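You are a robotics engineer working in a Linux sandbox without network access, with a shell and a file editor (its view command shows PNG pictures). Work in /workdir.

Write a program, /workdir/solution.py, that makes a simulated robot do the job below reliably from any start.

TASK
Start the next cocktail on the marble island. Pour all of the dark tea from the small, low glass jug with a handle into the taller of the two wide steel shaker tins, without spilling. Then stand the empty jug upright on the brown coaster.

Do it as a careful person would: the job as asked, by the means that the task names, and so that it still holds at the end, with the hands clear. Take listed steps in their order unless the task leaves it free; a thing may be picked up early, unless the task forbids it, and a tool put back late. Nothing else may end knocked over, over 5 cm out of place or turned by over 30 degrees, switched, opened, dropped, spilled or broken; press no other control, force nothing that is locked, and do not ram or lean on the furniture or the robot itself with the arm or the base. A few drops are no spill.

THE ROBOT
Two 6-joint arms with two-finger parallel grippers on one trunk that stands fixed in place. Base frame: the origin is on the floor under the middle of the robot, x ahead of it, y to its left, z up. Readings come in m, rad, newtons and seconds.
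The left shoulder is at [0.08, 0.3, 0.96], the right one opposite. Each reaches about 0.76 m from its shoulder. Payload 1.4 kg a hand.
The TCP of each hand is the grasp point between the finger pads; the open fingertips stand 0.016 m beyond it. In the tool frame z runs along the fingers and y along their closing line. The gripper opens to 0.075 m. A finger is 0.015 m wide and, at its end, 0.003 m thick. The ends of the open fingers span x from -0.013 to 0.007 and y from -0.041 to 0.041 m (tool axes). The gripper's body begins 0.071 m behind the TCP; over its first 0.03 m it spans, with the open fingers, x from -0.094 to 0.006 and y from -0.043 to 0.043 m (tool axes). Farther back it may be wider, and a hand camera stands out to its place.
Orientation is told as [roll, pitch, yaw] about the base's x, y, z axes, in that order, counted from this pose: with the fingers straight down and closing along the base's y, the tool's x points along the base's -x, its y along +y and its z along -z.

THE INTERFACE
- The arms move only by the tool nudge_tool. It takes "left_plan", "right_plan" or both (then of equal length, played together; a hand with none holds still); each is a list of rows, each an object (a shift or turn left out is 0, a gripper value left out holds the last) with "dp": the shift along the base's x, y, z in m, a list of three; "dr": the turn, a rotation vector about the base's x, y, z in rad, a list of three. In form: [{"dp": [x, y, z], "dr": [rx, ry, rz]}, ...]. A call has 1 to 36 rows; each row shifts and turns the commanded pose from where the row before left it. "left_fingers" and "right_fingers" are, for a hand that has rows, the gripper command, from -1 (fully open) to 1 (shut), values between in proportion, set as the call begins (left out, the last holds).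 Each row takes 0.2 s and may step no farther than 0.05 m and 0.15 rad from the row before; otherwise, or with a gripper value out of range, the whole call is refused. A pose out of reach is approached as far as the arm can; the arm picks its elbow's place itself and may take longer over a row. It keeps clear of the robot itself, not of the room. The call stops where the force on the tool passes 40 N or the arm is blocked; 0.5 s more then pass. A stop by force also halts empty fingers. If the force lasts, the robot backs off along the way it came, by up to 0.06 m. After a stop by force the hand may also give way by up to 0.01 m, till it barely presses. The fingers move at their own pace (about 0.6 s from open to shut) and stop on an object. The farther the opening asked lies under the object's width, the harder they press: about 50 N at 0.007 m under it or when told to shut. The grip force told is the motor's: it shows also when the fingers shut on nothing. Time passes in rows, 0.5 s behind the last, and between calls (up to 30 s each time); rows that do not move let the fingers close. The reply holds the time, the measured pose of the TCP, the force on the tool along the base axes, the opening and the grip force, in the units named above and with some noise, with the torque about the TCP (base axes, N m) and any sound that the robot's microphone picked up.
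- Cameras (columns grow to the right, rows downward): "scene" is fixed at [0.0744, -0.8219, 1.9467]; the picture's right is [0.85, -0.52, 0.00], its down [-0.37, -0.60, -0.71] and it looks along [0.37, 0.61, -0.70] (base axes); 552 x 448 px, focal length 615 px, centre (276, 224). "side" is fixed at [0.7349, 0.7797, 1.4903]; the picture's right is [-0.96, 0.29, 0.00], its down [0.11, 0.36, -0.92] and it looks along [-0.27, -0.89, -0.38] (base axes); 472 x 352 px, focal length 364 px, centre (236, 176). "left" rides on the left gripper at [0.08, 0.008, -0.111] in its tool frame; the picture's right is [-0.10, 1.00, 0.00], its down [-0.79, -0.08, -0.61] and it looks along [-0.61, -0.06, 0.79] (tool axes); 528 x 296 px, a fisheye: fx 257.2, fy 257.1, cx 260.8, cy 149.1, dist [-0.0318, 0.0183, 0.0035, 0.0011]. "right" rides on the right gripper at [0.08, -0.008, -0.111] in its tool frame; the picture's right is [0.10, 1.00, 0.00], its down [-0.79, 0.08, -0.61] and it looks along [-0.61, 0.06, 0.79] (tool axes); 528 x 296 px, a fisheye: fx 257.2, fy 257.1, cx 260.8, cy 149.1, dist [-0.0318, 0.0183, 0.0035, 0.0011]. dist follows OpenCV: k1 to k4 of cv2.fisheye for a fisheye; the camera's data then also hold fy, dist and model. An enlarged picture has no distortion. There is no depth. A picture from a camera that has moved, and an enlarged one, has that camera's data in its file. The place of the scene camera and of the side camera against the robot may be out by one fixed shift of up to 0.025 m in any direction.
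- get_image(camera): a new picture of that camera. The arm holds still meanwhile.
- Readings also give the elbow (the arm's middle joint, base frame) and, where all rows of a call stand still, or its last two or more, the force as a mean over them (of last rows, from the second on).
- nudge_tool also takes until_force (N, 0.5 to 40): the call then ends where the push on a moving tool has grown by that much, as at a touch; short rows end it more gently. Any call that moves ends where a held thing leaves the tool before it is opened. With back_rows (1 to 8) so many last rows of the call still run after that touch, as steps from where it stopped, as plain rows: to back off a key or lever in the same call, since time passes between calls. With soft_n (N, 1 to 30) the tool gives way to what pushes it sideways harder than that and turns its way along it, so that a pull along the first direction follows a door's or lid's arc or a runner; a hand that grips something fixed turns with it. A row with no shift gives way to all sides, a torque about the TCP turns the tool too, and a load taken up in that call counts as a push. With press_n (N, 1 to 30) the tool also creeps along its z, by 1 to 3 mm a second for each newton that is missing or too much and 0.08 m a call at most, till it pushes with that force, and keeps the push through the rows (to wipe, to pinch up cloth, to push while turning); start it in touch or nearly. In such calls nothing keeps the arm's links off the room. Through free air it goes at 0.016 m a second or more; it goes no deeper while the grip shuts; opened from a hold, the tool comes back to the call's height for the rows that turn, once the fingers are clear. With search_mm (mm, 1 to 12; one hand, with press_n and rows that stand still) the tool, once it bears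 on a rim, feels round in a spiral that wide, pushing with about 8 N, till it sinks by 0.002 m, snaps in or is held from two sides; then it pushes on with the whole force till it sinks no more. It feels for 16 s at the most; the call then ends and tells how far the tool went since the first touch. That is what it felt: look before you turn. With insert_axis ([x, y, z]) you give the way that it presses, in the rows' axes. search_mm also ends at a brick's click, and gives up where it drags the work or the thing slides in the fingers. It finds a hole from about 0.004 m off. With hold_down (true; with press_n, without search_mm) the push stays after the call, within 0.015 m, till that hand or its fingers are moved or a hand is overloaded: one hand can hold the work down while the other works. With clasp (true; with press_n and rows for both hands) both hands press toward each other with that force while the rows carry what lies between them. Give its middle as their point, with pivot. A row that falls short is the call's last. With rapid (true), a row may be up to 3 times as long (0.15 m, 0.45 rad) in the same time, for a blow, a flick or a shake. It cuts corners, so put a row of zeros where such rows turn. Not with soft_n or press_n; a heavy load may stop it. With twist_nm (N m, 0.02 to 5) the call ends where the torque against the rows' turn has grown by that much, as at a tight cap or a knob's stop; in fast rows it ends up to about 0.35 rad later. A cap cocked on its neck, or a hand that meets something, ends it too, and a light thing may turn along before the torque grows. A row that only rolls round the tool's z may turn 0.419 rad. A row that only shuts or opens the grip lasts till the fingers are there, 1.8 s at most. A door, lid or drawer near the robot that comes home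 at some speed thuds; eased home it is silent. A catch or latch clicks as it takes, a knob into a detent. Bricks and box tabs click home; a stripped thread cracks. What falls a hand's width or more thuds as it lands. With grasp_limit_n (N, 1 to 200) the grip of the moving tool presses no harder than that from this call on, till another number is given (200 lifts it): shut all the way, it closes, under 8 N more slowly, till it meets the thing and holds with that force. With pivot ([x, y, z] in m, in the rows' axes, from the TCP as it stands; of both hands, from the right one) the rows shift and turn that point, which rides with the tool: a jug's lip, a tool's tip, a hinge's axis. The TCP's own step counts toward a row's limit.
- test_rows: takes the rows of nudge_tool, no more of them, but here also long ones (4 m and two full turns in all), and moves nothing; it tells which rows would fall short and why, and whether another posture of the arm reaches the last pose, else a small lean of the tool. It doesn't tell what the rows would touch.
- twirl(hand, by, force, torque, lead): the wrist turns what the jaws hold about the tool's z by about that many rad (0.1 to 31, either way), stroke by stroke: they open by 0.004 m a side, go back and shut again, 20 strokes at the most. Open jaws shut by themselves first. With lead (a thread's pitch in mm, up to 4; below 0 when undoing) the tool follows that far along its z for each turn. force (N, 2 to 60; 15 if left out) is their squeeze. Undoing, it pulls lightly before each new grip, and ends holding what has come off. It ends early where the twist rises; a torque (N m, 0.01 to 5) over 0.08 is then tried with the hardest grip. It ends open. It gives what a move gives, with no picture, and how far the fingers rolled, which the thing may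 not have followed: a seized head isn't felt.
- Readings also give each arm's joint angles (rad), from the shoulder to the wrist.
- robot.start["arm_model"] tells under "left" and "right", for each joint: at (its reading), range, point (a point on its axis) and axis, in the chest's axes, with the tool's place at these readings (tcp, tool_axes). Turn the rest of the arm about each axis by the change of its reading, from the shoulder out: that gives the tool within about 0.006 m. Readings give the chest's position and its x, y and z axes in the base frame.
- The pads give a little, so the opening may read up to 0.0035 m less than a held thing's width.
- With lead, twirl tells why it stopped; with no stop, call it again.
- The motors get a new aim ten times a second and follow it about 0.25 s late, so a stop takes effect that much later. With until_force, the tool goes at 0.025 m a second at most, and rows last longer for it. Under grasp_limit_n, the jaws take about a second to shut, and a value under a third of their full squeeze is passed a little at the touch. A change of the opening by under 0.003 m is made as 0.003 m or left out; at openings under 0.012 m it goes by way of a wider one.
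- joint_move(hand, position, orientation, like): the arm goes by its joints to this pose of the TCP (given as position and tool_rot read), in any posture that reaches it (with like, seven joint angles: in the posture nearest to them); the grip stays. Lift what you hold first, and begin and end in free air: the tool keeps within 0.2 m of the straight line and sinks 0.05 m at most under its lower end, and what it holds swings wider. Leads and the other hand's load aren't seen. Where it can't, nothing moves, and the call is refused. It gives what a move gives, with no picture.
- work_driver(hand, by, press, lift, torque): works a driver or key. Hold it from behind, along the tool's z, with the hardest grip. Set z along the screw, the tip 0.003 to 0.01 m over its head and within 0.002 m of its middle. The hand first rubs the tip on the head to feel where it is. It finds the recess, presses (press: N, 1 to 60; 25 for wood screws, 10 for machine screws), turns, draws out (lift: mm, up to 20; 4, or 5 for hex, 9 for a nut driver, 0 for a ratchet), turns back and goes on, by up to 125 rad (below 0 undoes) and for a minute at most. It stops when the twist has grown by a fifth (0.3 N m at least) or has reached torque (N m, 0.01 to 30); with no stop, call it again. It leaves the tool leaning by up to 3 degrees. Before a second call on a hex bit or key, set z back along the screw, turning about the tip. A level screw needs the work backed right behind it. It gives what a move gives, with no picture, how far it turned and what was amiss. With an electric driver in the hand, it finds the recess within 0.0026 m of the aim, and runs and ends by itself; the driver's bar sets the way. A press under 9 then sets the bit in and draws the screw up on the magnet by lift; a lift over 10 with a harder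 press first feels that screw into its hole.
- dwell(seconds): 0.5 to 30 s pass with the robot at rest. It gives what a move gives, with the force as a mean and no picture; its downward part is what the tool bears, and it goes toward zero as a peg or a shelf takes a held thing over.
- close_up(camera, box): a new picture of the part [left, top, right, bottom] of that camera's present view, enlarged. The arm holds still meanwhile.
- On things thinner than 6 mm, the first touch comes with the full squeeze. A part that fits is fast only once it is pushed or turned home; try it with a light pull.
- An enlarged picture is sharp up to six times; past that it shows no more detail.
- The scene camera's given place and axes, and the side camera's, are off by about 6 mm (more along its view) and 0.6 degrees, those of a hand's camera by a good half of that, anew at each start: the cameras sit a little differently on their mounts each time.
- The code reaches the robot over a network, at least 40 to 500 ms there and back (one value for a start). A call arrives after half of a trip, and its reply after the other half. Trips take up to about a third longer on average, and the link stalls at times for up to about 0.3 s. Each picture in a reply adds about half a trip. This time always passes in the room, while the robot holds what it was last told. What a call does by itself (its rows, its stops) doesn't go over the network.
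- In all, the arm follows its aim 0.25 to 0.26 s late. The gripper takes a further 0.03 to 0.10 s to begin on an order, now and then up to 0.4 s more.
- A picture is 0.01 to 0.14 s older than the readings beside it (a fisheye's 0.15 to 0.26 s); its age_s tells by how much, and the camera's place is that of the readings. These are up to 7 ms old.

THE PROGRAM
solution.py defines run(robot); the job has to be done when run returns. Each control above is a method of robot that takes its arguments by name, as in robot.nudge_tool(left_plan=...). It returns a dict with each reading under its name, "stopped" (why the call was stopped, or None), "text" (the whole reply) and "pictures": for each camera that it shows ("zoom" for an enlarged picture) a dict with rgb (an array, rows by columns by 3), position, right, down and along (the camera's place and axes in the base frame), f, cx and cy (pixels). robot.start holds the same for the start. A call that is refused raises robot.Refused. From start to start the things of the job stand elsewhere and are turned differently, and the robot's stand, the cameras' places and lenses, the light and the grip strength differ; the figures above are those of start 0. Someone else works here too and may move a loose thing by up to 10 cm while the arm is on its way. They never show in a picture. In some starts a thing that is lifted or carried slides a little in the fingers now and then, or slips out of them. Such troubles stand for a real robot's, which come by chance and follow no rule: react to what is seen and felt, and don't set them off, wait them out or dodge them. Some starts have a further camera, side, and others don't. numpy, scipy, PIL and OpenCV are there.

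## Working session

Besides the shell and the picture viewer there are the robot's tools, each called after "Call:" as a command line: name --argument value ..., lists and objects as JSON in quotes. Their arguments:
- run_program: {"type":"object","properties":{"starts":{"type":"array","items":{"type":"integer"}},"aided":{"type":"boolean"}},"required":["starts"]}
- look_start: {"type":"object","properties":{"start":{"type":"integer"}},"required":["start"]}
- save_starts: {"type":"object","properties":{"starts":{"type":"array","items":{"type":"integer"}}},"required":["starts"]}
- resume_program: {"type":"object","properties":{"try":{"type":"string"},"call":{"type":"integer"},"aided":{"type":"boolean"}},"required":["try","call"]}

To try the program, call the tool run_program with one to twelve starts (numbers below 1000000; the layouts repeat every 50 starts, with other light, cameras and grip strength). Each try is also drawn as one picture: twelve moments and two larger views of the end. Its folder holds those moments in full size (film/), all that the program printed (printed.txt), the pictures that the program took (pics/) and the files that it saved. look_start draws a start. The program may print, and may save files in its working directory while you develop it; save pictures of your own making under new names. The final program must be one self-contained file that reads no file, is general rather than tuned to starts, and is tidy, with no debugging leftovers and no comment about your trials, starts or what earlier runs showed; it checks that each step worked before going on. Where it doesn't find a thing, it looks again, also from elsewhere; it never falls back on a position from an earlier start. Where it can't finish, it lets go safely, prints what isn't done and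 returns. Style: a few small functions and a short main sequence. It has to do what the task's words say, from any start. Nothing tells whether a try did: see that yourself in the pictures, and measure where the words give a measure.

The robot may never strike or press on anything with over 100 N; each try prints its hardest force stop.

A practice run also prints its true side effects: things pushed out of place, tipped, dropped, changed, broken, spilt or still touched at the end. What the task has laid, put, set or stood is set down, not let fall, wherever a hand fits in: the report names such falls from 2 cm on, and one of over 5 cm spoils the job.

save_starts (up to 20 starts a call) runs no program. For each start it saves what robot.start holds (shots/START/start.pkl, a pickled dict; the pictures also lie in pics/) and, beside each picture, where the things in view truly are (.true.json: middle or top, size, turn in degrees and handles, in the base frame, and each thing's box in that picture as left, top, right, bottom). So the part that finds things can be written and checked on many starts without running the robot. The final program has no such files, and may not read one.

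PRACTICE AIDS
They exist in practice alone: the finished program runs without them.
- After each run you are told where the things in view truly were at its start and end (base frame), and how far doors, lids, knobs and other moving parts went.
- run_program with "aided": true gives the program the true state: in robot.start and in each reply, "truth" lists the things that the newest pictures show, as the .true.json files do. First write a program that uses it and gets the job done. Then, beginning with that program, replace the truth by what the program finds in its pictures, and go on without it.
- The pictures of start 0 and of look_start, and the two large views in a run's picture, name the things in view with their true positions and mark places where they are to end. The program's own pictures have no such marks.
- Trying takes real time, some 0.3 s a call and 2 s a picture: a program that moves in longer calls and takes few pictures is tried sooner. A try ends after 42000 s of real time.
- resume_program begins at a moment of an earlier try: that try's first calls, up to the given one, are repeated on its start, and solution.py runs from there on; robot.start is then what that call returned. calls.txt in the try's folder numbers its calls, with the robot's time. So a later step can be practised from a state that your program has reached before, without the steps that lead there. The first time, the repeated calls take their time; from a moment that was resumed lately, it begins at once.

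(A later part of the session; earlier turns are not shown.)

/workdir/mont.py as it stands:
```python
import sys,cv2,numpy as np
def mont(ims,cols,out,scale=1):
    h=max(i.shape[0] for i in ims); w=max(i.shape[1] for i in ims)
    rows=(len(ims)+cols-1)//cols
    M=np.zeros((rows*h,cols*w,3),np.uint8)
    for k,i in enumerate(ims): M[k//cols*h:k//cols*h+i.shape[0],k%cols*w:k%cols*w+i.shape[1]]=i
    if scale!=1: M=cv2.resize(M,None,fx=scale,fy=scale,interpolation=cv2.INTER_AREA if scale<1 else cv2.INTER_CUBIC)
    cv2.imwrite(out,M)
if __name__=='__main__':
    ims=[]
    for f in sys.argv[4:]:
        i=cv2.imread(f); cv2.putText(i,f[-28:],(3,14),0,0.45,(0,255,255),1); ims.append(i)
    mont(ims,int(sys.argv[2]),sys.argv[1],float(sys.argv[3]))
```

View /workdir/v/a.png

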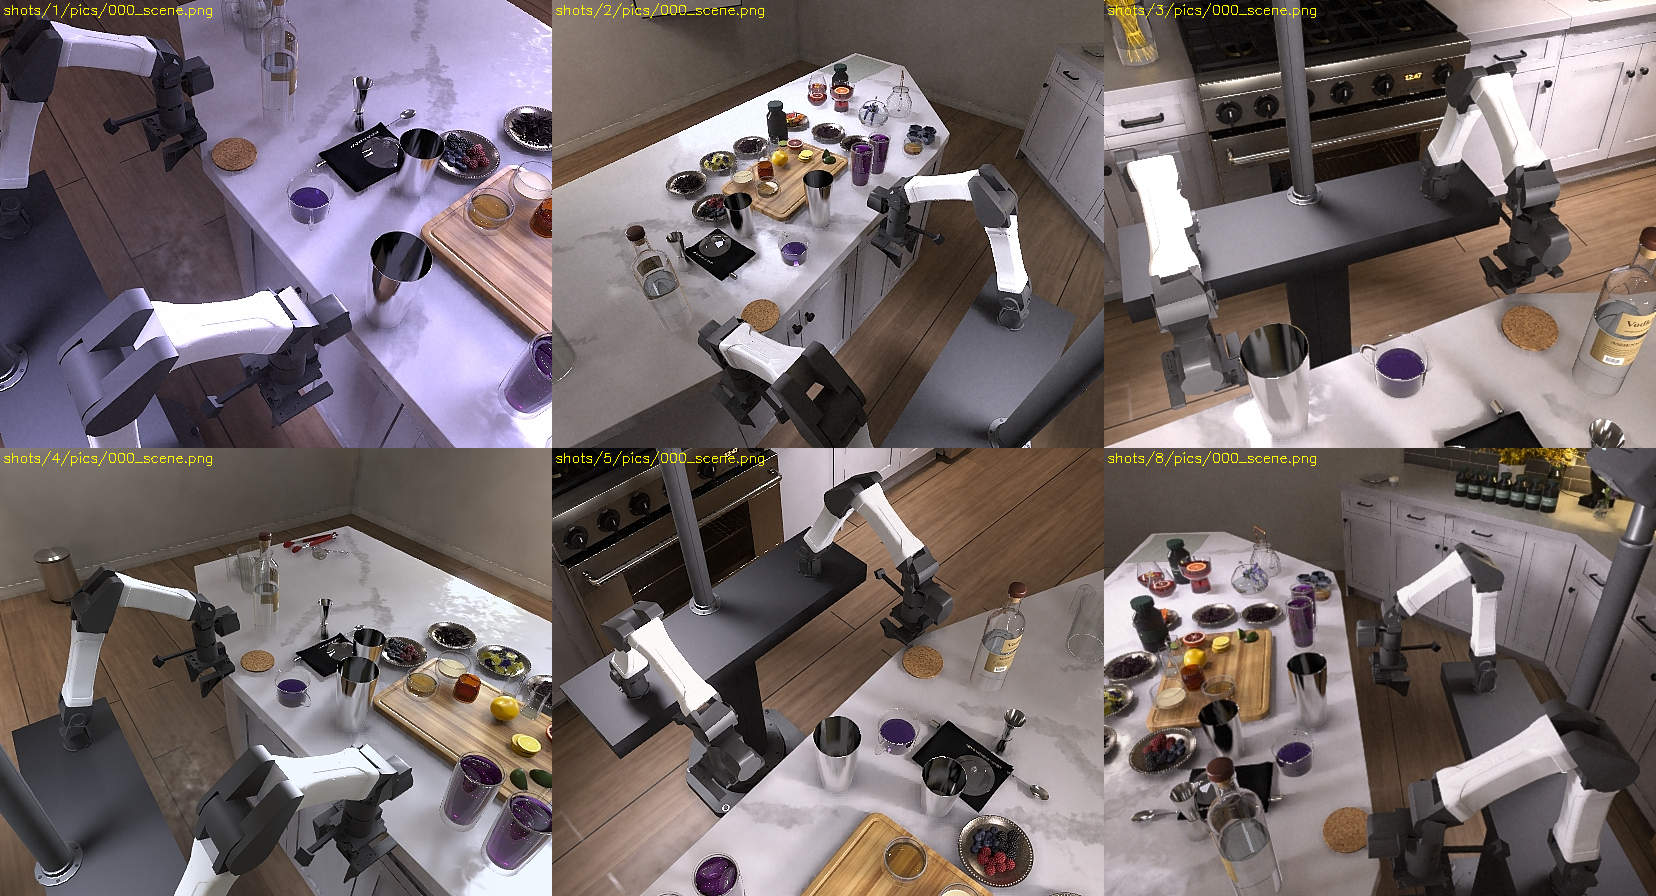

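View /workdir/v/b.png

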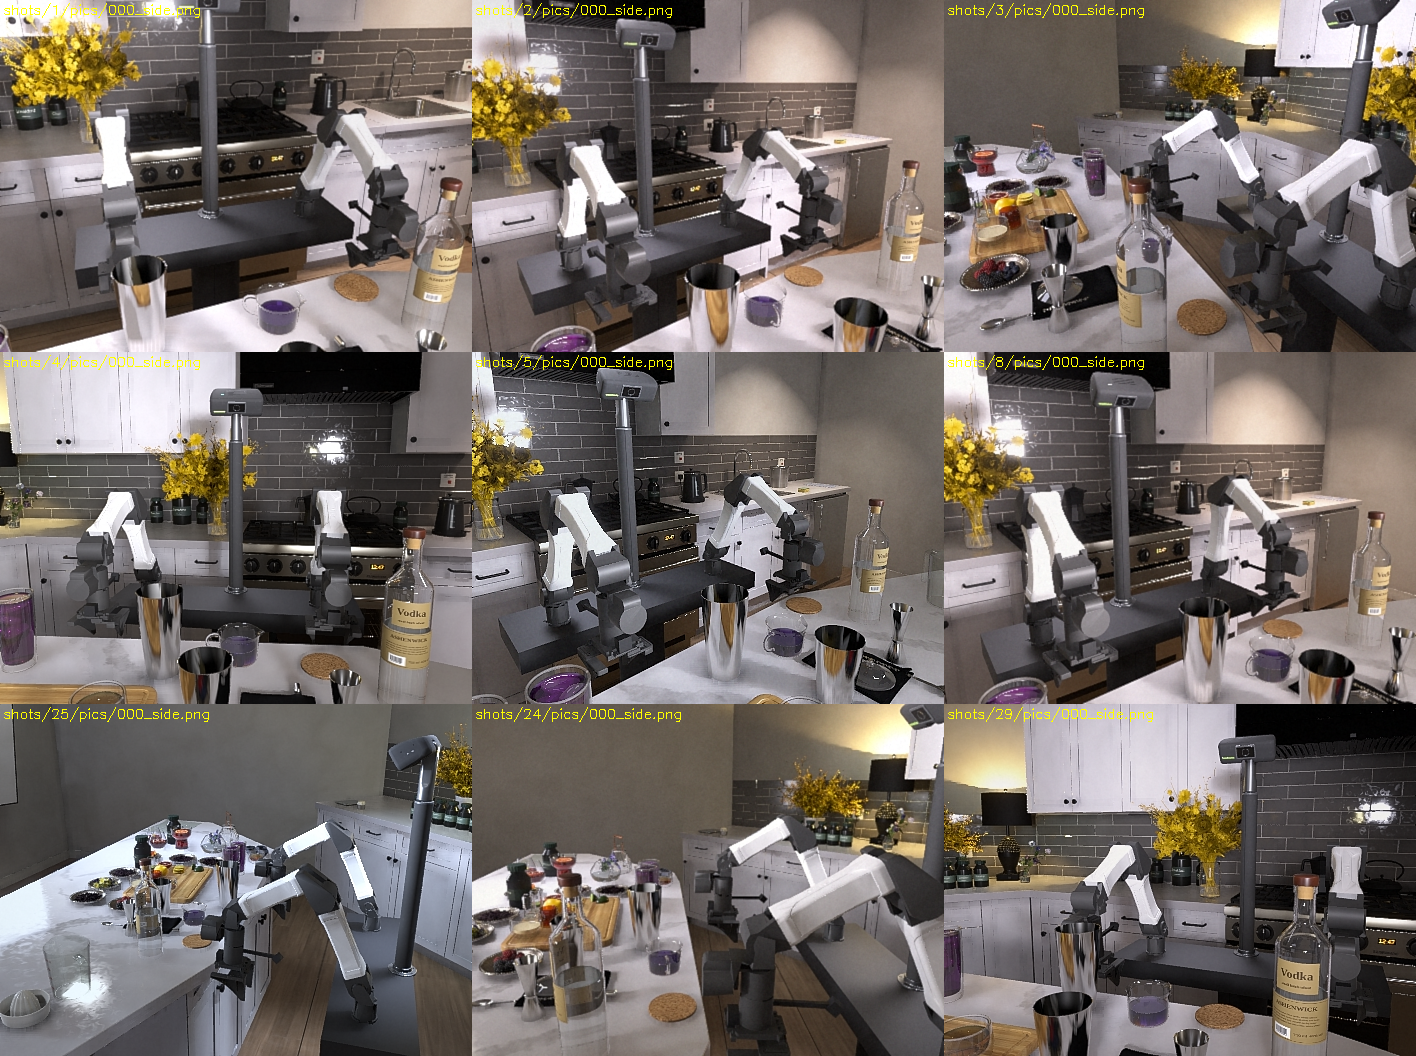

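```bash
cd /workdir; cat > solution.py <<'E'
import numpy as np, cv2
def run(robot):
    tr={t['name']:t for t in robot.start['truth']} if isinstance(robot.start['truth'],list) else robot.start['truth']
    print(robot.start['truth'])
    for cam in ['scene','side']:
        p=robot.start['pictures'][cam]
        for n in ['small glass jug','large shaker tin']:
            c=np.array(tr[n]['centre'])-p['position']
            z=c@p['along']; u=p['cx']+p['f']*(c@p['right'])/z; v=p['cy']+p['f']*(c@p['down'])/z
            h=p['f']*(0.08 if 'jug' in n else 0.12)/z
            r=robot.close_up(camera=cam,box=[int(u-h),int(v-h),int(u+h),int(v+h)])
            z=r['pictures']['zoom']
            print(cam,n,{k:(x.shape if k=='rgb' else x) for k,x in z.items()}, r['time_s'])
    print(r['text'])
E
```

```text
(no output)
```

Call:
run_program --starts '[0,3,4]' --aided true

```text
start 0: the program crashed; ended at 0 s after 1 calls; force stops 0; side effects: none; picture: runs/003_start0/film.png
truly, at the start (base frame, m): small glass jug middle [0.638, -0.047, 0.948], turned 21.0 degrees; large shaker tin middle [0.662, -0.213, 1.003], turned -32.0 degrees; coaster middle [0.591, 0.174, 0.918], turned 6.0 degrees; vodka bottle middle [0.73, 0.243, 1.067], turned 82.0 degrees; tall cocktail glass middle [0.7, -0.523, 0.994], turned 90.0 degrees; ice cube middle [0.685, -0.517, 1.054], turned 71.0 degrees; ice cube middle [0.715, -0.514, 1.055], turned -56.0 degrees
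truly, at the end (base frame, m): small glass jug middle [0.638, -0.047, 0.948], turned 21.0 degrees; large shaker tin middle [0.662, -0.213, 1.003], turned -32.0 degrees; coaster middle [0.591, 0.174, 0.918], turned 6.0 degrees; vodka bottle middle [0.73, 0.243, 1.067], turned 82.0 degrees; tall cocktail glass middle [0.7, -0.523, 0.994], turned 90.0 degrees; ice cube middle [0.685, -0.517, 1.054], turned 71.0 degrees; ice cube middle [0.715, -0.514, 1.055], turned -56.0 degrees
[{'name': 'small glass jug', 'centre': [0.638, -0.047, 0.948], 'size': [0.12, 0.092, 0.067], 'yaw': 21.0, 'tilt': 0, 'foot_top_z': [0.915, 0.982]}, {'name': 'large shaker tin', 'centre': [0.662, -0.213, 1.003], 'size': [0.093, 0.093, 0.175], 'yaw': -32.0, 'tilt': 0, 'foot_top_z': [0.915, 1.09]}, {'name': 'coaster', 'centre': [0.591, 0.174, 0.918], 'size': [0.1, 0.1, 0.006], 'yaw': 6.0, 'tilt': 0, 'foot_top_z': [0.915, 0.921]}, {'name': 'vodka bottle', 'centre': [0.73, 0.243, 1.067], 'size': [0.078, 0.078, 0.303], 'yaw': 82.0, 'tilt': 0, 'foot_top_z': [0.915, 1.218]}, {'name': 'tall cocktail glass', 'centre': [0.7, -0.523, 0.994], 'size': [0.08, 0.08, 0.158], 'yaw': 90.0, 'tilt': 0, 'foot_top_z': [0.915, 1.073]}, {'name': 'ice cube', 'centre': [0.685, -0.517, 1.054], 'size': [0.049, 0.024, 0.018], 'yaw': 71.0, 'tilt': 18, 'foot_top_z': [1.039, 1.069]}, {'name': 'ice cube', 'centre': [0.715, -0.514, 1.055], 'size': [0.05, 0.024, 0.018], 'yaw': -56.0, 'tilt': 65, 'foot_top_z': [1.036, 1.074]}]
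Traceback (most recent call last):
  File "solution.py", line 13, in run
    print(cam,n,{k:(x.shape if k=='rgb' else x) for k,x in z.items()}, r['time_s'])
                                                                       ~^^^^^^^^^^
KeyError: 'time_s'

start 3: the program crashed; ended at 0 s after 1 calls; force stops 0; side effects: none; picture: runs/003_start3/film.png
truly, at the start (base frame, m): small glass jug middle [0.554, -0.018, 0.948], turned 43.0 degrees; large shaker tin middle [0.567, -0.2, 1.003], turned 87.0 degrees; coaster middle [0.55, 0.249, 0.918], turned -46.0 degrees; vodka bottle middle [0.68, 0.293, 1.067], turned 82.0 degrees; tall cocktail glass middle [0.65, -0.473, 0.994], turned 90.0 degrees; tall cocktail glass middle [0.646, -0.572, 0.994], turned 90.0 degrees; long bar spoon middle [0.807, 0.123, 0.921], turned -175.0 degrees; wooden cork stopper middle [0.68, 0.293, 1.219], turned 82.0 degrees; steel jigger middle [0.814, 0.172, 0.976], turned 90.0 degrees; black napkin middle [0.778, 0.076, 0.917], its own corners [[0.871, 0.01, 0.916], [0.872, 0.016, 0.917], [0.864, 0.014, 0.918], [0.864, 0.016, 0.919]], 26% lying open
truly, at the end (base frame, m): small glass jug middle [0.554, -0.018, 0.948], turned 43.0 degrees; large shaker tin middle [0.567, -0.2, 1.003], turned 87.0 degrees; coaster middle [0.55, 0.249, 0.918], turned -46.0 degrees; vodka bottle middle [0.68, 0.293, 1.067], turned 82.0 degrees; tall cocktail glass middle [0.65, -0.473, 0.994], turned 90.0 degrees; tall cocktail glass middle [0.646, -0.572, 0.994], turned 90.0 degrees; long bar spoon middle [0.807, 0.123, 0.921], turned -175.0 degrees; wooden cork stopper middle [0.68, 0.293, 1.219], turned 82.0 degrees; steel jigger middle [0.814, 0.172,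 0.976], turned 90.0 degrees; black napkin middle [0.778, 0.076, 0.917], its own corners [[0.871, 0.01, 0.916], [0.872, 0.016, 0.917], [0.864, 0.014, 0.918], [0.864, 0.016, 0.919]], 26% lying open
[{'name': 'small glass jug', 'centre': [0.554, -0.018, 0.948], 'size': [0.12, 0.092, 0.067], 'yaw': 43.0, 'tilt': 0, 'foot_top_z': [0.915, 0.982]}, {'name': 'large shaker tin', 'centre': [0.567, -0.2, 1.003], 'size': [0.093, 0.093, 0.175], 'yaw': 87.0, 'tilt': 0, 'foot_top_z': [0.915, 1.09]}, {'name': 'coaster', 'centre': [0.55, 0.249, 0.918], 'size': [0.1, 0.1, 0.006], 'yaw': -46.0, 'tilt': 0, 'foot_top_z': [0.915, 0.921]}, {'name': 'vodka bottle', 'centre': [0.68, 0.293, 1.067], 'size': [0.078, 0.078, 0.303], 'yaw': 82.0, 'tilt': 0, 'foot_top_z': [0.915, 1.218]}, {'name': 'tall cocktail glass', 'centre': [0.65, -0.473, 0.994], 'size': [0.08, 0.08, 0.158], 'yaw': 90.0, 'tilt': 0, 'foot_top_z': [0.915, 1.073]}, {'name': 'tall cocktail glass', 'centre': [0.646, -0.572, 0.994], 'size': [0.08, 0.08, 0.158], 'yaw': 90.0, 'tilt': 0, 'foot_top_z': [0.915, 1.073]}, {'name': 'long bar spoon', 'centre': [0.807, 0.123, 0.921], 'size': [0.298, 0.027, 0.014], 'yaw': -175.0, 'tilt': 1, 'foot_top_z': [0.914, 0.929]}, {'name': 'wooden cork stopper', 'centre': [0.68, 0.293, 1.219], 'size': [0.035, 0.035, 0.031], 'yaw': 82.0, 'tilt': 0, 'foot_top_z': [1.203, 1.234]}, {'name': 'steel jigger', 'centre': [0.814, 0.172, 0.976], 'size': [0.046, 0.045, 0.122], 'yaw': 90.0, 'tilt': 0, 'foot_top_z': [0.915, 1.037]}, {'name': 'black napkin', 'centre': [0.778, 0.076, 0.917], 'corners': [[0.686, 0.142, 0.918], [0.69, 0.009, 0.916], [0.871, 0.01, 0.916], [0.865, 0.145, 0.916]], 'top_z': 0.929, 'own_corners': [[0.871, 0.01, 0.916], [0.872, 0.016, 0.917], [0.864, 0.014, 0.918], [0.864, 0.016, 0.919]], 'lies_open':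 0.26}]
Traceback (most recent call last):
  File "solution.py", line 13, in run
    print(cam,n,{k:(x.shape if k=='rgb' else x) for k,x in z.items()}, r['time_s'])
                                                                       ~^^^^^^^^^^
KeyError: 'time_s'

start 4: the program crashed; ended at 0 s after 1 calls; force stops 0; side effects: none; picture: runs/003_start4/film.png
truly, at the start (base frame, m): small glass jug middle [0.568, 0.073, 0.948], turned 94.0 degrees; large shaker tin middle [0.635, -0.063, 1.003], turned -163.0 degrees; coaster middle [0.573, 0.27, 0.918], turned -18.0 degrees; tall cocktail glass middle [0.65, -0.373, 0.994], turned 90.0 degrees; ice cube middle [0.635, -0.367, 1.054], turned 71.0 degrees; tall cocktail glass middle [0.646, -0.472, 0.994], turned 90.0 degrees; ice cube middle [0.665, -0.364, 1.055], turned -56.0 degrees; vodka bottle middle [0.68, 0.393, 1.067], turned 82.0 degrees; ice cube middle [0.636, -0.465, 1.055], turned 70.0 degrees; ice cube middle [0.661, -0.473, 1.057], turned -94.0 degrees; long bar spoon middle [0.807, 0.223, 0.921], turned -175.0 degrees; black napkin middle [0.778, 0.176, 0.917], its own corners [[0.871, 0.11, 0.916], [0.872, 0.116, 0.917], [0.864, 0.114, 0.918], [0.864, 0.116, 0.919]], 26% lying open; steel jigger middle [0.814, 0.272, 0.976], turned 90.0 degrees; lime wedge middle [0.808, -0.391, 0.95], turned -130.0 degrees; chamomile tea cup middle [0.607, -0.678, 0.943], turned 90.0 degrees; island barware drawer middle [0.748, 0.075, 0.763], slid to 0.0 (shut 0.0, open 0.4)
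truly, at the end (base frame, m): small glass jug middle [0.568, 0.073, 0.948], turned 94.0 degrees; large shaker tin middle [0.635, -0.063, 1.003], turned -163.0 degrees; coaster middle [0.573, 0.27, 0.918], turned -18.0 degrees; tall cocktail glass middle [0.65, -0.373, 0.994], turned 90.0 degrees; ice cube middle [0.635, -0.367, 1.054], turned 71.0 degrees; tall cocktail glass middle [0.646, -0.472, 0.994], turned 90.0 degrees; ice cube middle [0.665, -0.364, 1.055], turned -56.0 degrees; vodka bottle middle [0.68, 0.393, 1.067], turned 82.0 degrees; ice cube middle [0.636, -0.465, 1.055], turned 70.0 degrees; ice cube middle [0.661, -0.473, 1.057], turned -94.0 degrees; long bar spoon middle [0.807, 0.223, 0.921], turned -175.0 degrees; black napkin middle [0.778, 0.176, 0.917], its own corners [[0.871, 0.11, 0.916], [0.872, 0.116, 0.917], [0.864, 0.114, 0.918], [0.864, 0.116, 0.919]], 26% lying open; steel jigger middle [0.814, 0.272, 0.976], turned 90.0 degrees; lime wedge middle [0.808, -0.391, 0.95], turned -130.0 degrees; chamomile tea cup middle [0.607, -0.678, 0.943], turned 90.0 degrees; island barware drawer middle [0.748, 0.075, 0.763], slid to 0.0 (shut 0.0, open 0.4)
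truly, parts that move: island barware drawer slides from 0 (shut) to 400 (open) mm: 0 at the start, 0 to 0 on the way, 0 at the end
], 'size': [0.08, 0.08, 0.158], 'yaw': 90.0, 'tilt': 0, 'foot_top_z': [0.915, 1.073]}, {'name': 'ice cube', 'centre': [0.635, -0.367, 1.054], 'size': [0.049, 0.024, 0.018], 'yaw': 71.0, 'tilt': 18, 'foot_top_z': [1.039, 1.069]}, {'name': 'tall cocktail glass', 'centre': [0.646, -0.472, 0.994], 'size': [0.08, 0.08, 0.158], 'yaw': 90.0, 'tilt': 0, 'foot_top_z': [0.915, 1.073]}, {'name': 'ice cube', 'centre': [0.665, -0.364, 1.055], 'size': [0.05, 0.024, 0.018], 'yaw': -56.0, 'tilt': 65, 'foot_top_z': [1.036, 1.074]}, {'name': 'vodka bottle', 'centre': [0.68, 0.393, 1.067], 'size': [0.078, 0.078, 0.303], 'yaw': 82.0, 'tilt': 0, 'foot_top_z': [0.915, 1.218]}, {'name': 'ice cube', 'centre': [0.636, -0.465, 1.055], 'size': [0.049, 0.024, 0.018], 'yaw': 70.0, 'tilt': 8, 'foot_top_z': [1.043, 1.068]}, {'name': 'ice cube', 'centre': [0.661, -0.473, 1.057], 'size': [0.05, 0.024, 0.018], 'yaw': -94.0, 'tilt': 16, 'foot_top_z': [1.044, 1.069]}, {'name': 'long bar spoon', 'centre': [0.807, 0.223, 0.921], 'size': [0.298, 0.027, 0.014], 'yaw': -175.0, 'tilt': 1, 'foot_top_z': [0.914, 0.929]}, {'name': 'black napkin', 'centre': [0.778, 0.176, 0.917], 'corners': [[0.686, 0.242, 0.918], [0.69, 0.109, 0.916], [0.871, 0.11, 0.916], [0.865, 0.245, 0.916]], 'top_z': 0.929, 'own_corners': [[0.871, 0.11, 0.916], [0.872, 0.116, 0.917], [0.864, 0.114, 0.918], [0.864, 0.116, 0.919]], 'lies_open': 0.26}, {'name': 'steel jigger', 'centre': [0.814, 0.272, 0.976], 'size': [0.046, 0.045, 0.122], 'yaw': 90.0, 'tilt': 0, 'foot_top_z': [0.915, 1.037]}, {'name': 'lime wedge', 'centre': [0.808, -0.391, 0.95], 'size': [0.054, 0.026, 0.025], 'yaw': -130.0, 'tilt': 0, 'foot_top_z':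 [0.937, 0.962]}, {'name': 'chamomile tea cup', 'centre': [0.607, -0.678, 0.943], 'size': [0.087, 0.087, 0.056], 'yaw': 90.0, 'tilt': 0, 'foot_top_z': [0.915, 0.971]}, {'name': 'island barware drawer', 'centre': [0.748, 0.075, 0.763], 'handles': [[0.528, 0.075, 0.795]], 'moves': 'slides', 'axis': [-1.0, 0.0, 0.0], 'now': 0.0, 'shut_open': [0.0, 0.4]}]
Traceback (most recent call last):
  File "solution.py", line 13, in run
    print(cam,n,{k:(x.shape if k=='rgb' else x) for k,x in z.items()}, r['time_s'])
                                                                       ~^^^^^^^^^^
KeyError: 'time_s'
```

```bash
cd /workdir; cat > solution.py <<'E'
import numpy as np, cv2
def run(robot):
    tr={t['name']:t for t in robot.start['truth']}
    for cam in ['scene','side']:
        p=robot.start['pictures'][cam]
        for n in ['small glass jug','large shaker tin']:
            c=np.array(tr[n]['centre'])-p['position']
            z=c@p['along']; u=p['cx']+p['f']*(c@p['right'])/z; v=p['cy']+p['f']*(c@p['down'])/z
            h=p['f']*(0.08 if 'jug' in n else 0.12)/z
            r=robot.close_up(camera=cam,box=[int(u-h),int(v-h),int(u+h),int(v+h)])
            z=r['pictures']['zoom']
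    print(cam,n,[int(u-h),int(v-h),int(u+h),int(v+h)],{k:(x.shape if k=='rgb' else x) for k,x in z.items()}, list(r))
    print(r['text'])
    r=robot.get_image(camera='left'); print(list(r)); print(r['text'])
E
```

```text
(no output)
```

Call:
run_program --starts '[0,8]' --aided true

```text
start 0: the program ran to its end; ended at 2 s after 5 calls; force stops 0; side effects: none; picture: runs/004_start0/film.png
truly, at the start (base frame, m): small glass jug middle [0.638, -0.047, 0.948], turned 21.0 degrees; large shaker tin middle [0.662, -0.213, 1.003], turned -32.0 degrees; coaster middle [0.591, 0.174, 0.918], turned 6.0 degrees; vodka bottle middle [0.73, 0.243, 1.067], turned 82.0 degrees; tall cocktail glass middle [0.7, -0.523, 0.994], turned 90.0 degrees; ice cube middle [0.685, -0.517, 1.054], turned 71.0 degrees; ice cube middle [0.715, -0.514, 1.055], turned -56.0 degrees
truly, at the end (base frame, m): small glass jug middle [0.638, -0.047, 0.948], turned 21.0 degrees; large shaker tin middle [0.662, -0.213, 1.003], turned -32.0 degrees; coaster middle [0.591, 0.174, 0.918], turned 6.0 degrees; vodka bottle middle [0.73, 0.243, 1.067], turned 82.0 degrees; tall cocktail glass middle [0.7, -0.523, 0.994], turned 90.0 degrees; ice cube middle [0.685, -0.517, 1.054], turned 71.0 degrees; ice cube middle [0.715, -0.514, 1.055], turned -56.0 degrees
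side large shaker tin [123, 163, 204, 243] {'position': array([0.7349, 0.7797, 1.4903]), 'right': array([-0.958 ,  0.2869,  0.    ]), 'down': array([ 0.109 ,  0.3641, -0.9249]), 'along': array([-0.2653, -0.8861, -0.3801]), 'f': 1602.8, 'cx': 555.0, 'cy': 57.2, 'age_s': 0.053, 'rgb': (352, 472, 3)} ['stopped', 'text', '4.40 times; it has an f, cx and cy of its own', 'truth', 'pictures']
4.40 times; it has an f, cx and cy of its own
['stopped', 'text', 'taken', 'truth', 'pictures']
taken

start 8: the program crashed; ended at 2 s after 4 calls; force stops 0; side effects: none; picture: runs/004_start8/film.png
truly, at the start (base frame, m): small glass jug middle [0.588, 0.004, 0.948], turned 90.0 degrees; large shaker tin middle [0.555, -0.134, 1.003], turned 56.0 degrees; coaster middle [0.473, 0.192, 0.918], turned 129.0 degrees; vodka bottle middle [0.63, 0.293, 1.067], turned 82.0 degrees; tall cocktail glass middle [0.6, -0.473, 0.994], turned 90.0 degrees; ice cube middle [0.585, -0.467, 1.054], turned 71.0 degrees; ice cube middle [0.615, -0.464, 1.055], turned -56.0 degrees; tall cocktail glass middle [0.596, -0.572, 0.994], turned 90.0 degrees
truly, at the end (base frame, m): small glass jug middle [0.588, 0.004, 0.948], turned 90.0 degrees; large shaker tin middle [0.555, -0.134, 1.003], turned 56.0 degrees; coaster middle [0.473, 0.192, 0.918], turned 129.0 degrees; vodka bottle middle [0.63, 0.293, 1.067], turned 82.0 degrees; tall cocktail glass middle [0.6, -0.473, 0.994], turned 90.0 degrees; ice cube middle [0.585, -0.467, 1.054], turned 71.0 degrees; ice cube middle [0.615, -0.464, 1.055], turned -56.0 degrees; tall cocktail glass middle [0.596, -0.572, 0.994], turned 90.0 degrees
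Traceback (most recent call last):
  File "solution.py", line 10, in run
    r=robot.close_up(camera=cam,box=[int(u-h),int(v-h),int(u+h),int(v+h)])
Refused: 363 is not a number from 0 to 352
```

```bash
cd /workdir; ls runs/004_start0 runs/004_start0/pics runs/004_start8/pics; cat runs/004_start0/calls.txt; python3 mont.py v/a.png 3 1 runs/004_start0/pics/*zoom*.png runs/004_start8/pics/*zoom*.png
```

```text
runs/004_start0:
calls.txt
film
film.png
pics
printed.txt
solution.py

runs/004_start0/pics:
000_left.json
000_left.png
000_right.json
000_right.png
000_scene.json
000_scene.png
000_side.json
000_side.png
001_zoom.json
001_zoom.png
002_zoom.json
002_zoom.png
003_zoom.json
003_zoom.png
004_zoom.json
004_zoom.png
005_left.json
005_left.png

runs/004_start8/pics:
000_left.json
000_left.png
000_right.json
000_right.png
000_scene.json
000_scene.png
000_side.json
000_side.png
001_zoom.json
001_zoom.png
002_zoom.json
002_zoom.png
003_zoom.json
003_zoom.png
1 0.1 s close_up
2 0.5 s close_up
3 0.8 s close_up
4 1.2 s close_up
5 1.5 s get_image
```

View /workdir/v/a.png

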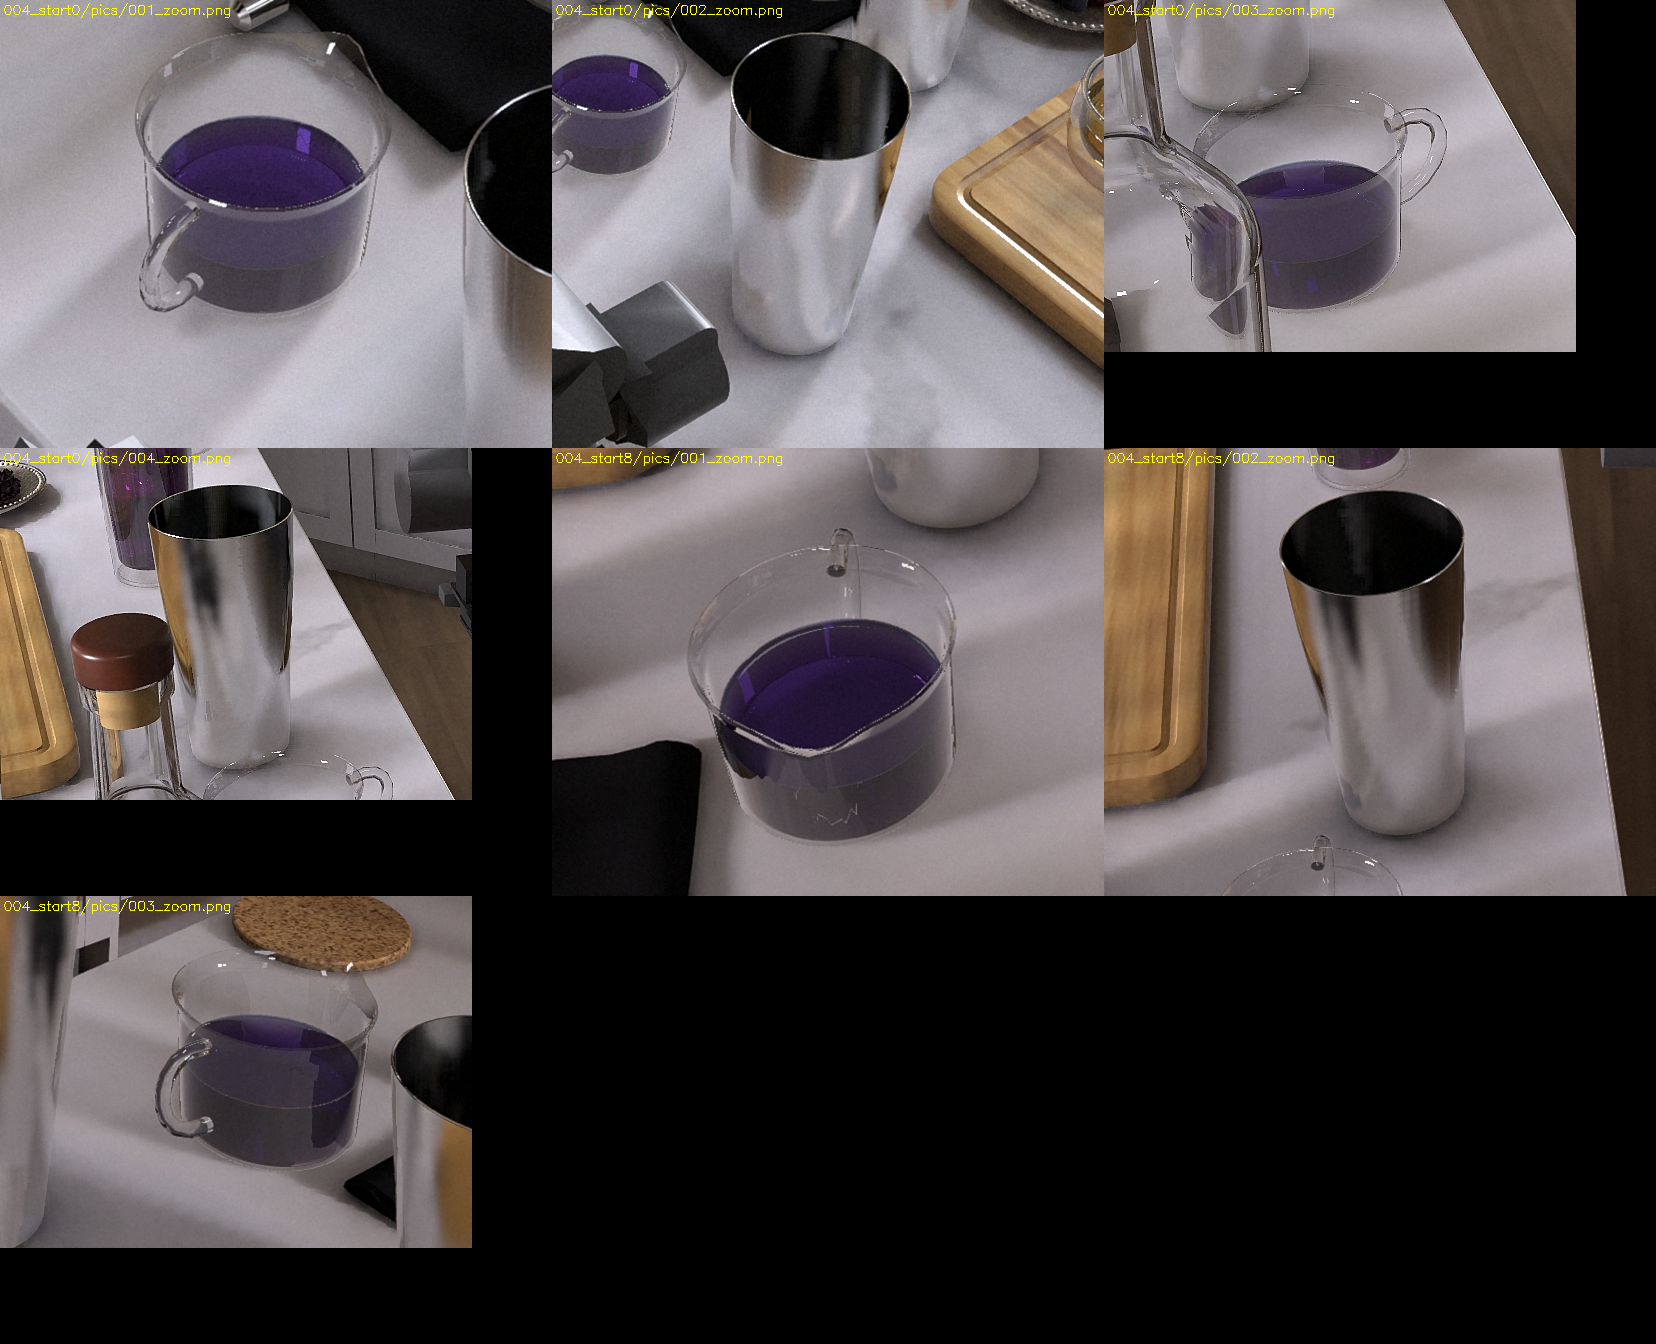

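```bash
cd /workdir; cat > kin.py <<'E'
import numpy as np
from scipy.spatial.transform import Rotation as Rot
UP=np.array([0,0,1.]); DOWN_POSE=np.diag([-1.,1,-1])
SH={'left':np.array([0.06,0.3,0.96]),'right':np.array([0.06,-0.3,0.96])}
def unit(a): return np.array([np.cos(a),np.sin(a),0.])
def turn(axis,a): return Rot.from_rotvec(np.asarray(axis,float)*a).as_matrix()
def toolR(heading,tilt,flip=False):
    R=turn(UP,heading)@turn([0,1,0],-tilt)@DOWN_POSE
    return R@np.diag([-1.,-1,1]) if flip else R
def ik(hand,p,R):
    w5=p-0.044*R[:,0]-0.167*R[:,2]-SH[hand]
    q1=np.arctan2(w5[1],w5[0]); L=turn(UP,-q1)@R
    z=L[:,2]; a=np.arctan2(z[0],z[2])%(2*np.pi); q5=np.arcsin(z[1])
    r=np.hypot(w5[0],w5[1])-0.02-0.0737*np.sin(a); h=w5[2]-0.0737*np.cos(a)
    D=np.hypot(r,h); l1,l2=0.264,0.2522
    bend=np.arccos(np.clip((D*D-l1*l1-l2*l2)/(2*l1*l2),-1,1))
    q2=np.arctan2(r,h)-np.arctan2(l2*np.sin(bend),l1+l2*np.cos(bend))
    q3=bend+0.24; q4=a-q2-q3
    x0=np.array([np.cos(a),0,-np.sin(a)]); y0=np.cross(z,x0)
    q6=np.arctan2(L[:,0]@y0,L[:,0]@x0)
    return np.array([q1,q2,q3,q4,q5,q6]),l1+l2-D
def slack(hand,p,R):
    q,s=ik(hand,p,R)
    return min(s,0.1*(1.536-abs(q[3])),0.1*(1.536-abs(q[4])),0.1*(2.059-abs(q[5])),0.1*(3.05-q[2]))
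if __name__=='__main__':
    import pickle,json,glob
    s=pickle.load(open('shots/0/start.pkl','rb'))
    for h in SH:
        R=Rot.from_euler('xyz',s[h+'_tool_rot']).as_matrix()@DOWN_POSE
        print(ik(h,np.array(s[h+'_position']),R),s[h+'_joint angles'])
    for z in (0.97,1.05,1.15,1.21):
      for flip in (0,1):
        print('z',z,'flip',flip)
        for tilt in (30,40,50,60,70):
            o=[]
            for dh in (0,15,30,45,60,75):
                ok=[d for d in np.arange(0.3,0.8,0.005) if slack('right',SH['right']+[d,0,z-0.96],toolR(np.radians(dh),np.radians(tilt),flip))>0.005]
                o.append(f'{max(ok):.3f}' if ok else '  -  ')
            print('  tilt',tilt,o)
E
python3 kin.py
```

```text
(array([-0.00502441,  0.4660208 ,  1.62581953,  1.0427802 , -0.00702777,
        0.00397559]), np.float64(0.11896906321937695)) [0.005, 0.466, 0.0, 1.627, 1.042, 1.564, -0.003]
(array([ 0.00478859,  0.46781864,  1.62800097,  1.04979781,  0.00397508,
       -0.00621141]), np.float64(0.11932869777288035)) [0.005, 0.468, 0.0, 1.628, 1.047, 1.567, -0.005]
z 0.97 flip 0
  tilt 30 ['0.550', '0.550', '0.540', '0.525', '0.505', '0.465']
  tilt 40 ['0.600', '0.595', '0.580', '0.555', '0.525', '0.475']
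  tilt 50 ['0.645', '0.640', '0.620', '0.590', '0.550', '0.485']
  tilt 60 ['0.685', '0.680', '0.660', '0.625', '0.575', '0.495']
  tilt 70 ['0.720', '0.715', '0.695', '0.660', '0.605', '0.485']
z 0.97 flip 1
  tilt 30 ['  -  ', '  -  ', '  -  ', '  -  ', '0.550', '0.490']
  tilt 40 ['  -  ', '  -  ', '  -  ', '0.310', '0.570', '0.500']
  tilt 50 ['  -  ', '  -  ', '  -  ', '0.315', '0.585', '0.510']
  tilt 60 ['  -  ', '  -  ', '  -  ', '0.305', '0.560', '0.515']
  tilt 70 ['  -  ', '  -  ', '  -  ', '  -  ', '0.475', '0.505']
z 1.05 flip 0
  tilt 30 ['0.500', '0.495', '0.485', '0.465', '0.415', '  -  ']
  tilt 40 ['0.550', '0.545', '0.530', '0.505', '0.465', '  -  ']
  tilt 50 ['0.600', '0.595', '0.580', '0.545', '0.500', '  -  ']
  tilt 60 ['0.650', '0.645', '0.625', '0.585', '0.530', '  -  ']
  tilt 70 ['0.695', '0.685', '0.665', '0.630', '0.565', '  -  ']
z 1.05 flip 1
  tilt 30 ['  -  ', '  -  ', '  -  ', '  -  ', '0.480', '  -  ']
  tilt 40 ['  -  ', '  -  ', '  -  ', '0.310', '0.525', '  -  ']
  tilt 50 ['  -  ', '  -  ', '  -  ', '0.315', '0.550', '  -  ']
  tilt 60 ['  -  ', '  -  ', '  -  ', '0.305', '0.560', '  -  ']
  tilt 70 ['  -  ', '  -  ', '  -  ', '  -  ', '0.475', '  -  ']
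z 1.15 flip 0
  tilt 30 ['0.330', '  -  ', '  -  ', '  -  ', '  -  ', '  -  ']
  tilt 40 ['0.455', '0.450', '0.425', '  -  ', '  -  ', '  -  ']
  tilt 50 ['0.515', '0.510', '0.490', '0.450', '  -  ', '  -  ']
  tilt 60 ['0.580', '0.570', '0.545', '0.505', '  -  ', '  -  ']
  tilt 70 ['0.630', '0.625', '0.600', '0.560', '0.480', '  -  ']
z 1.15 flip 1
  tilt 30 ['  -  ', '  -  ', '  -  ', '  -  ', '  -  ', '  -  ']
  tilt 40 ['  -  ', '  -  ', '  -  ', '0.310', '  -  ', '  -  ']
  tilt 50 ['  -  ', '  -  ', '  -  ', '0.315', '  -  ', '  -  ']
  tilt 60 ['  -  ', '  -  ', '  -  ', '0.305', '0.510', '  -  ']
  tilt 70 ['  -  ', '  -  ', '  -  ', '  -  ', '0.475', '  -  ']
z 1.21 flip 0
  tilt 30 ['  -  ', '  -  ', '  -  ', '  -  ', '  -  ', '  -  ']
  tilt 40 ['  -  ', '  -  ', '  -  ', '  -  ', '  -  ', '  -  ']
  tilt 50 ['0.435', '0.430', '0.400', '  -  ', '  -  ', '  -  ']
  tilt 60 ['0.510', '0.505', '0.475', '0.425', '  -  ', '  -  ']
  tilt 70 ['0.575', '0.570', '0.545', '0.495', '  -  ', '  -  ']
z 1.21 flip 1
  tilt 30 ['  -  ', '  -  ', '  -  ', '  -  ', '  -  ', '  -  ']
  tilt 40 ['  -  ', '  -  ', '  -  ', '  -  ', '  -  ', '  -  ']
  tilt 50 ['  -  ', '  -  ', '  -  ', '  -  ', '  -  ', '  -  ']
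  tilt 60 ['  -  ', '  -  ', '  -  ', '0.305', '  -  ', '  -  ']
  tilt 70 ['  -  ', '  -  ', '  -  ', '  -  ', '0.475', '  -  ']
```

```bash
cd /workdir; cat > dev_head.py <<'E'
import numpy as np, cv2, pickle
from scipy.spatial.transform import Rotation as Rot
np.set_printoptions(precision=4,suppress=True,linewidth=200)
UP=np.array([0,0,1.]); DOWN_POSE=np.diag([-1.,1,-1])
SH={'left':np.array([0.06,0.3,0.96]),'right':np.array([0.06,-0.3,0.96])}
def unit(a): return np.array([np.cos(a),np.sin(a),0.])
def turn(axis,a): return Rot.from_rotvec(np.asarray(axis,float)*a).as_matrix()
def rv(R): return Rot.from_matrix(R).as_rotvec()
def toolR(heading,tilt): return turn(UP,heading)@turn([0,1,0],-tilt)@DOWN_POSE
rad=np.radians
class Arm:
    def __init__(s,robot,hand):
        s.robot,s.hand=robot,hand; s.take(robot.start); s.cp,s.cR=s.p.copy(),s.R.copy()
    def take(s,r):
        s.r=r; s.p=np.array(r[s.hand+'_position']); s.R=Rot.from_euler('xyz',r[s.hand+'_tool_rot']).as_matrix()@DOWN_POSE
    def rows(s,poses,step=0.025,astep=0.1):
        rows=[]
        for p,R in poses:
            dp=np.asarray(p)-s.cp; dr=rv(R@s.cR.T)
            n=int(max(1,np.ceil(np.linalg.norm(dp)/step),np.ceil(np.linalg.norm(dr)/astep)))
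            rows+=[{'dp':list(dp/n),'dr':list(dr/n)}]*n
            s.cp,s.cR=np.array(p,float),R
        return rows
    def go(s,poses,step=0.025,astep=0.1,fingers=None,**kw):
        rows=s.rows(poses,step,astep)
        for i in range(0,len(rows),36):
            a={s.hand+'_plan':rows[i:i+36]}
            if fingers is not None: a[s.hand+'_fingers']=fingers
            s.take(s.robot.nudge_tool(**a,**kw))
            if s.r['stopped']: print('STOPPED',s.r['stopped'])
        h=s.hand
        print(f"t={s.r['time_s']:.1f} p",s.p,'dp',(s.p-s.cp)*1000,'dr',np.degrees(rv(s.R@s.cR.T)).round(1),'F',s.r[h+'_wrist_force'],'gap',s.r[h+'_finger_gap'],s.r[h+'_finger_force'])
def zoom(robot,cam,pic,c,size):
    d=np.array(c)-pic['position']; z=d@pic['along']; x,y=d@pic['right']/z,d@pic['down']/z
    if 'dist' in pic:
        r=np.hypot(x,y); t=np.arctan(r); x,y=x*t/r,y*t/r
    u,v=pic['cx']+pic['f']*x,pic['cy']+pic['f']*y; h=pic['f']*size/np.linalg.norm(d); H,W=pic['rgb'].shape[:2]
    return robot.close_up(camera=cam,box=[int(np.clip(u-h,0,W-8)),int(np.clip(v-h,0,H-8)),int(np.clip(u+h,8,W)),int(np.clip(v+h,8,H))])
def T(r,name):
    return next((t for t in r['truth'] if t['name']==name),None)
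E
cat > e1.py <<'E'
def run(robot):
    a=Arm(robot,'right'); P=robot.start['pictures']
    a.go([(a.p+[-0.05,0,0.0],a.R)]); print(a.r['text']); print(list(a.r), list(a.r.get('pictures',{})))
    a.go([(a.cp,a.cR)]); a.go([(a.cp,a.cR)])
    a.go([(a.cp+[0,0,0.15],a.cR),([0.40,-0.15,1.12],toolR(rad(30),rad(25)))])
    a.go([(a.cp,a.cR)]); a.go([(a.cp,a.cR)])
    r=robot.get_image(camera='right'); 
    zoom(robot,'right',r['pictures']['right'],T(robot.start,'small glass jug')['centre'],0.08)
    a.go([([0.45,-0.05,1.08],toolR(rad(30),rad(60)))])
    r=robot.get_image(camera='right'); 
    for c in ('scene','side'): zoom(robot,c,P[c],a.p-0.09*a.R[:,2],0.15)
    a.go([([0.45,-0.05,1.15],toolR(rad(30),rad(90))),([0.45,-0.05,1.15],turn(unit(rad(30)),rad(90))@toolR(rad(30),rad(90)))])
    for c in ('scene','side'): zoom(robot,c,P[c],a.p-0.09*a.R[:,2],0.15)
    print(robot.test_rows(right_plan=[{'dp':[0.4,0,0]}])['text'])
E
cat dev_head.py e1.py > solution.py
```

```text
(no output)
```

Call:
run_program --starts '[0]' --aided true

```text
start 0: the program ran to its end; ended at 17 s after 16 calls; force stops 0; side effects: none; picture: runs/005_start0/film.png
truly, at the start (base frame, m): small glass jug middle [0.638, -0.047, 0.948], turned 21.0 degrees; large shaker tin middle [0.662, -0.213, 1.003], turned -32.0 degrees; coaster middle [0.591, 0.174, 0.918], turned 6.0 degrees; vodka bottle middle [0.73, 0.243, 1.067], turned 82.0 degrees; tall cocktail glass middle [0.7, -0.523, 0.994], turned 90.0 degrees; ice cube middle [0.685, -0.517, 1.054], turned 71.0 degrees; ice cube middle [0.715, -0.514, 1.055], turned -56.0 degrees
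truly, at the end (base frame, m): small glass jug middle [0.638, -0.047, 0.948], turned 21.0 degrees; large shaker tin middle [0.662, -0.213, 1.003], turned -32.0 degrees; coaster middle [0.591, 0.174, 0.918], turned 6.0 degrees; vodka bottle middle [0.73, 0.243, 1.067], turned 82.0 degrees; ice cube middle [0.685, -0.517, 1.054], turned 71.0 degrees
t=1.1 p [ 0.3473 -0.299   0.8813] dp [ 1.2 -1.  -2.9] dr [-0.   0.3 -0.1] F [5.7, 0.3, 0.1] gap 0.075 0.0
time_s: 1.1
left_position: [0.3986, 0.2969, 0.8849]
left_tool_rot: [-0.007, -0.007, -0.01]
left_wrist_force: [0.9, 0.3, 0.5]
left_wrist_torque: [-0.03, -0.02, 0.01]
left_finger_gap: 0.075
left_finger_force: 0.0
left_joint angles: [0.005, 0.466, 0.0, 1.627, 1.04, 1.564, -0.003]
left_elbow: [0.199, 0.299, 1.196]
right_position: [0.3473, -0.299, 0.8813]
right_tool_rot: [0.004, 0.009, 0.01]
right_wrist_force: [5.7, 0.3, 0.1]
right_wrist_torque: [0.01, 0.05, -0.04]
right_finger_gap: 0.075
right_finger_force: 0.0
right_joint angles: [0.003, 0.3, 0.0, 1.878, 0.97, 1.567, -0.007]
right_elbow: [0.158, -0.3, 1.212]
right joints allow a turn about the tool's z of: [2.094, -2.094]
chest position: [0.0001, 0.0001, 0.9599]
chest axes: [[1.0, 0.0, 0.0], [0.0, 1.0, 0.0], [0.0, 0.0, 1.0]]
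['stopped', 'text', 'time_s', 'left_position', 'left_tool_rot', 'left_wrist_force', 'left_wrist_torque', 'left_finger_gap', 'left_finger_force', 'left_joint angles', 'left_elbow', 'right_position', 'right_tool_rot', 'right_wrist_force', 'right_wrist_torque', 'right_finger_gap', 'right_finger_force', 'right_joint angles', 'right_elbow', "right joints allow a turn about the tool's z of", 'chest position', 'chest axes', 'truth', 'pictures'] []
t=2.0 p [ 0.3467 -0.2979  0.8811] dp [ 0.6  0.1 -3.1] dr [-0.   0.3  0.1] F [3.3, -0.4, -0.1] gap 0.075 0.0
t=2.9 p [ 0.3467 -0.2979  0.8811] dp [ 0.6  0.1 -3.1] dr [-0.   0.3  0.1] F [4.3, -0.5, 0.4] gap 0.075 0.1
t=5.0 p [ 0.3453 -0.2981  1.0261] dp [ -54.7 -148.1  -93.9] dr [ -6.5  24.4 -28.9] F [-7.2, 0.6, -4.3] gap 0.075 0.1
t=6.0 p [ 0.3454 -0.2978  1.0262] dp [ -54.6 -147.8  -93.8] dr [ -6.5  24.4 -28.8] F [-4.8, 0.2, -2.8] gap 0.075 0.0
t=6.9 p [ 0.3454 -0.2978  1.0262] dp [ -54.6 -147.8  -93.8] dr [ -6.5  24.4 -28.8] F [-4.3, 0.7, -1.1] gap 0.075 0.0
t=9.7 p [ 0.396  -0.1996  0.9855] dp [ -54.  -149.6  -94.5] dr [  6.2  32.4 -20.1] F [4.4, -1.2, 1.6] gap 0.075 0.1
t=15.9 p [ 0.3971 -0.1986  1.0582] dp [ -52.9 -148.6  -91.8] dr [20.9 19.8 23.9] F [0.8, 0.3, 1.9] gap 0.075 0.0
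right hand would fall short: row 1 (row 1: joint 6 at its end (1 is at the shoulder); short by 0.07 m and 0.017 rad; no clear posture reaches the last pose from here)
```

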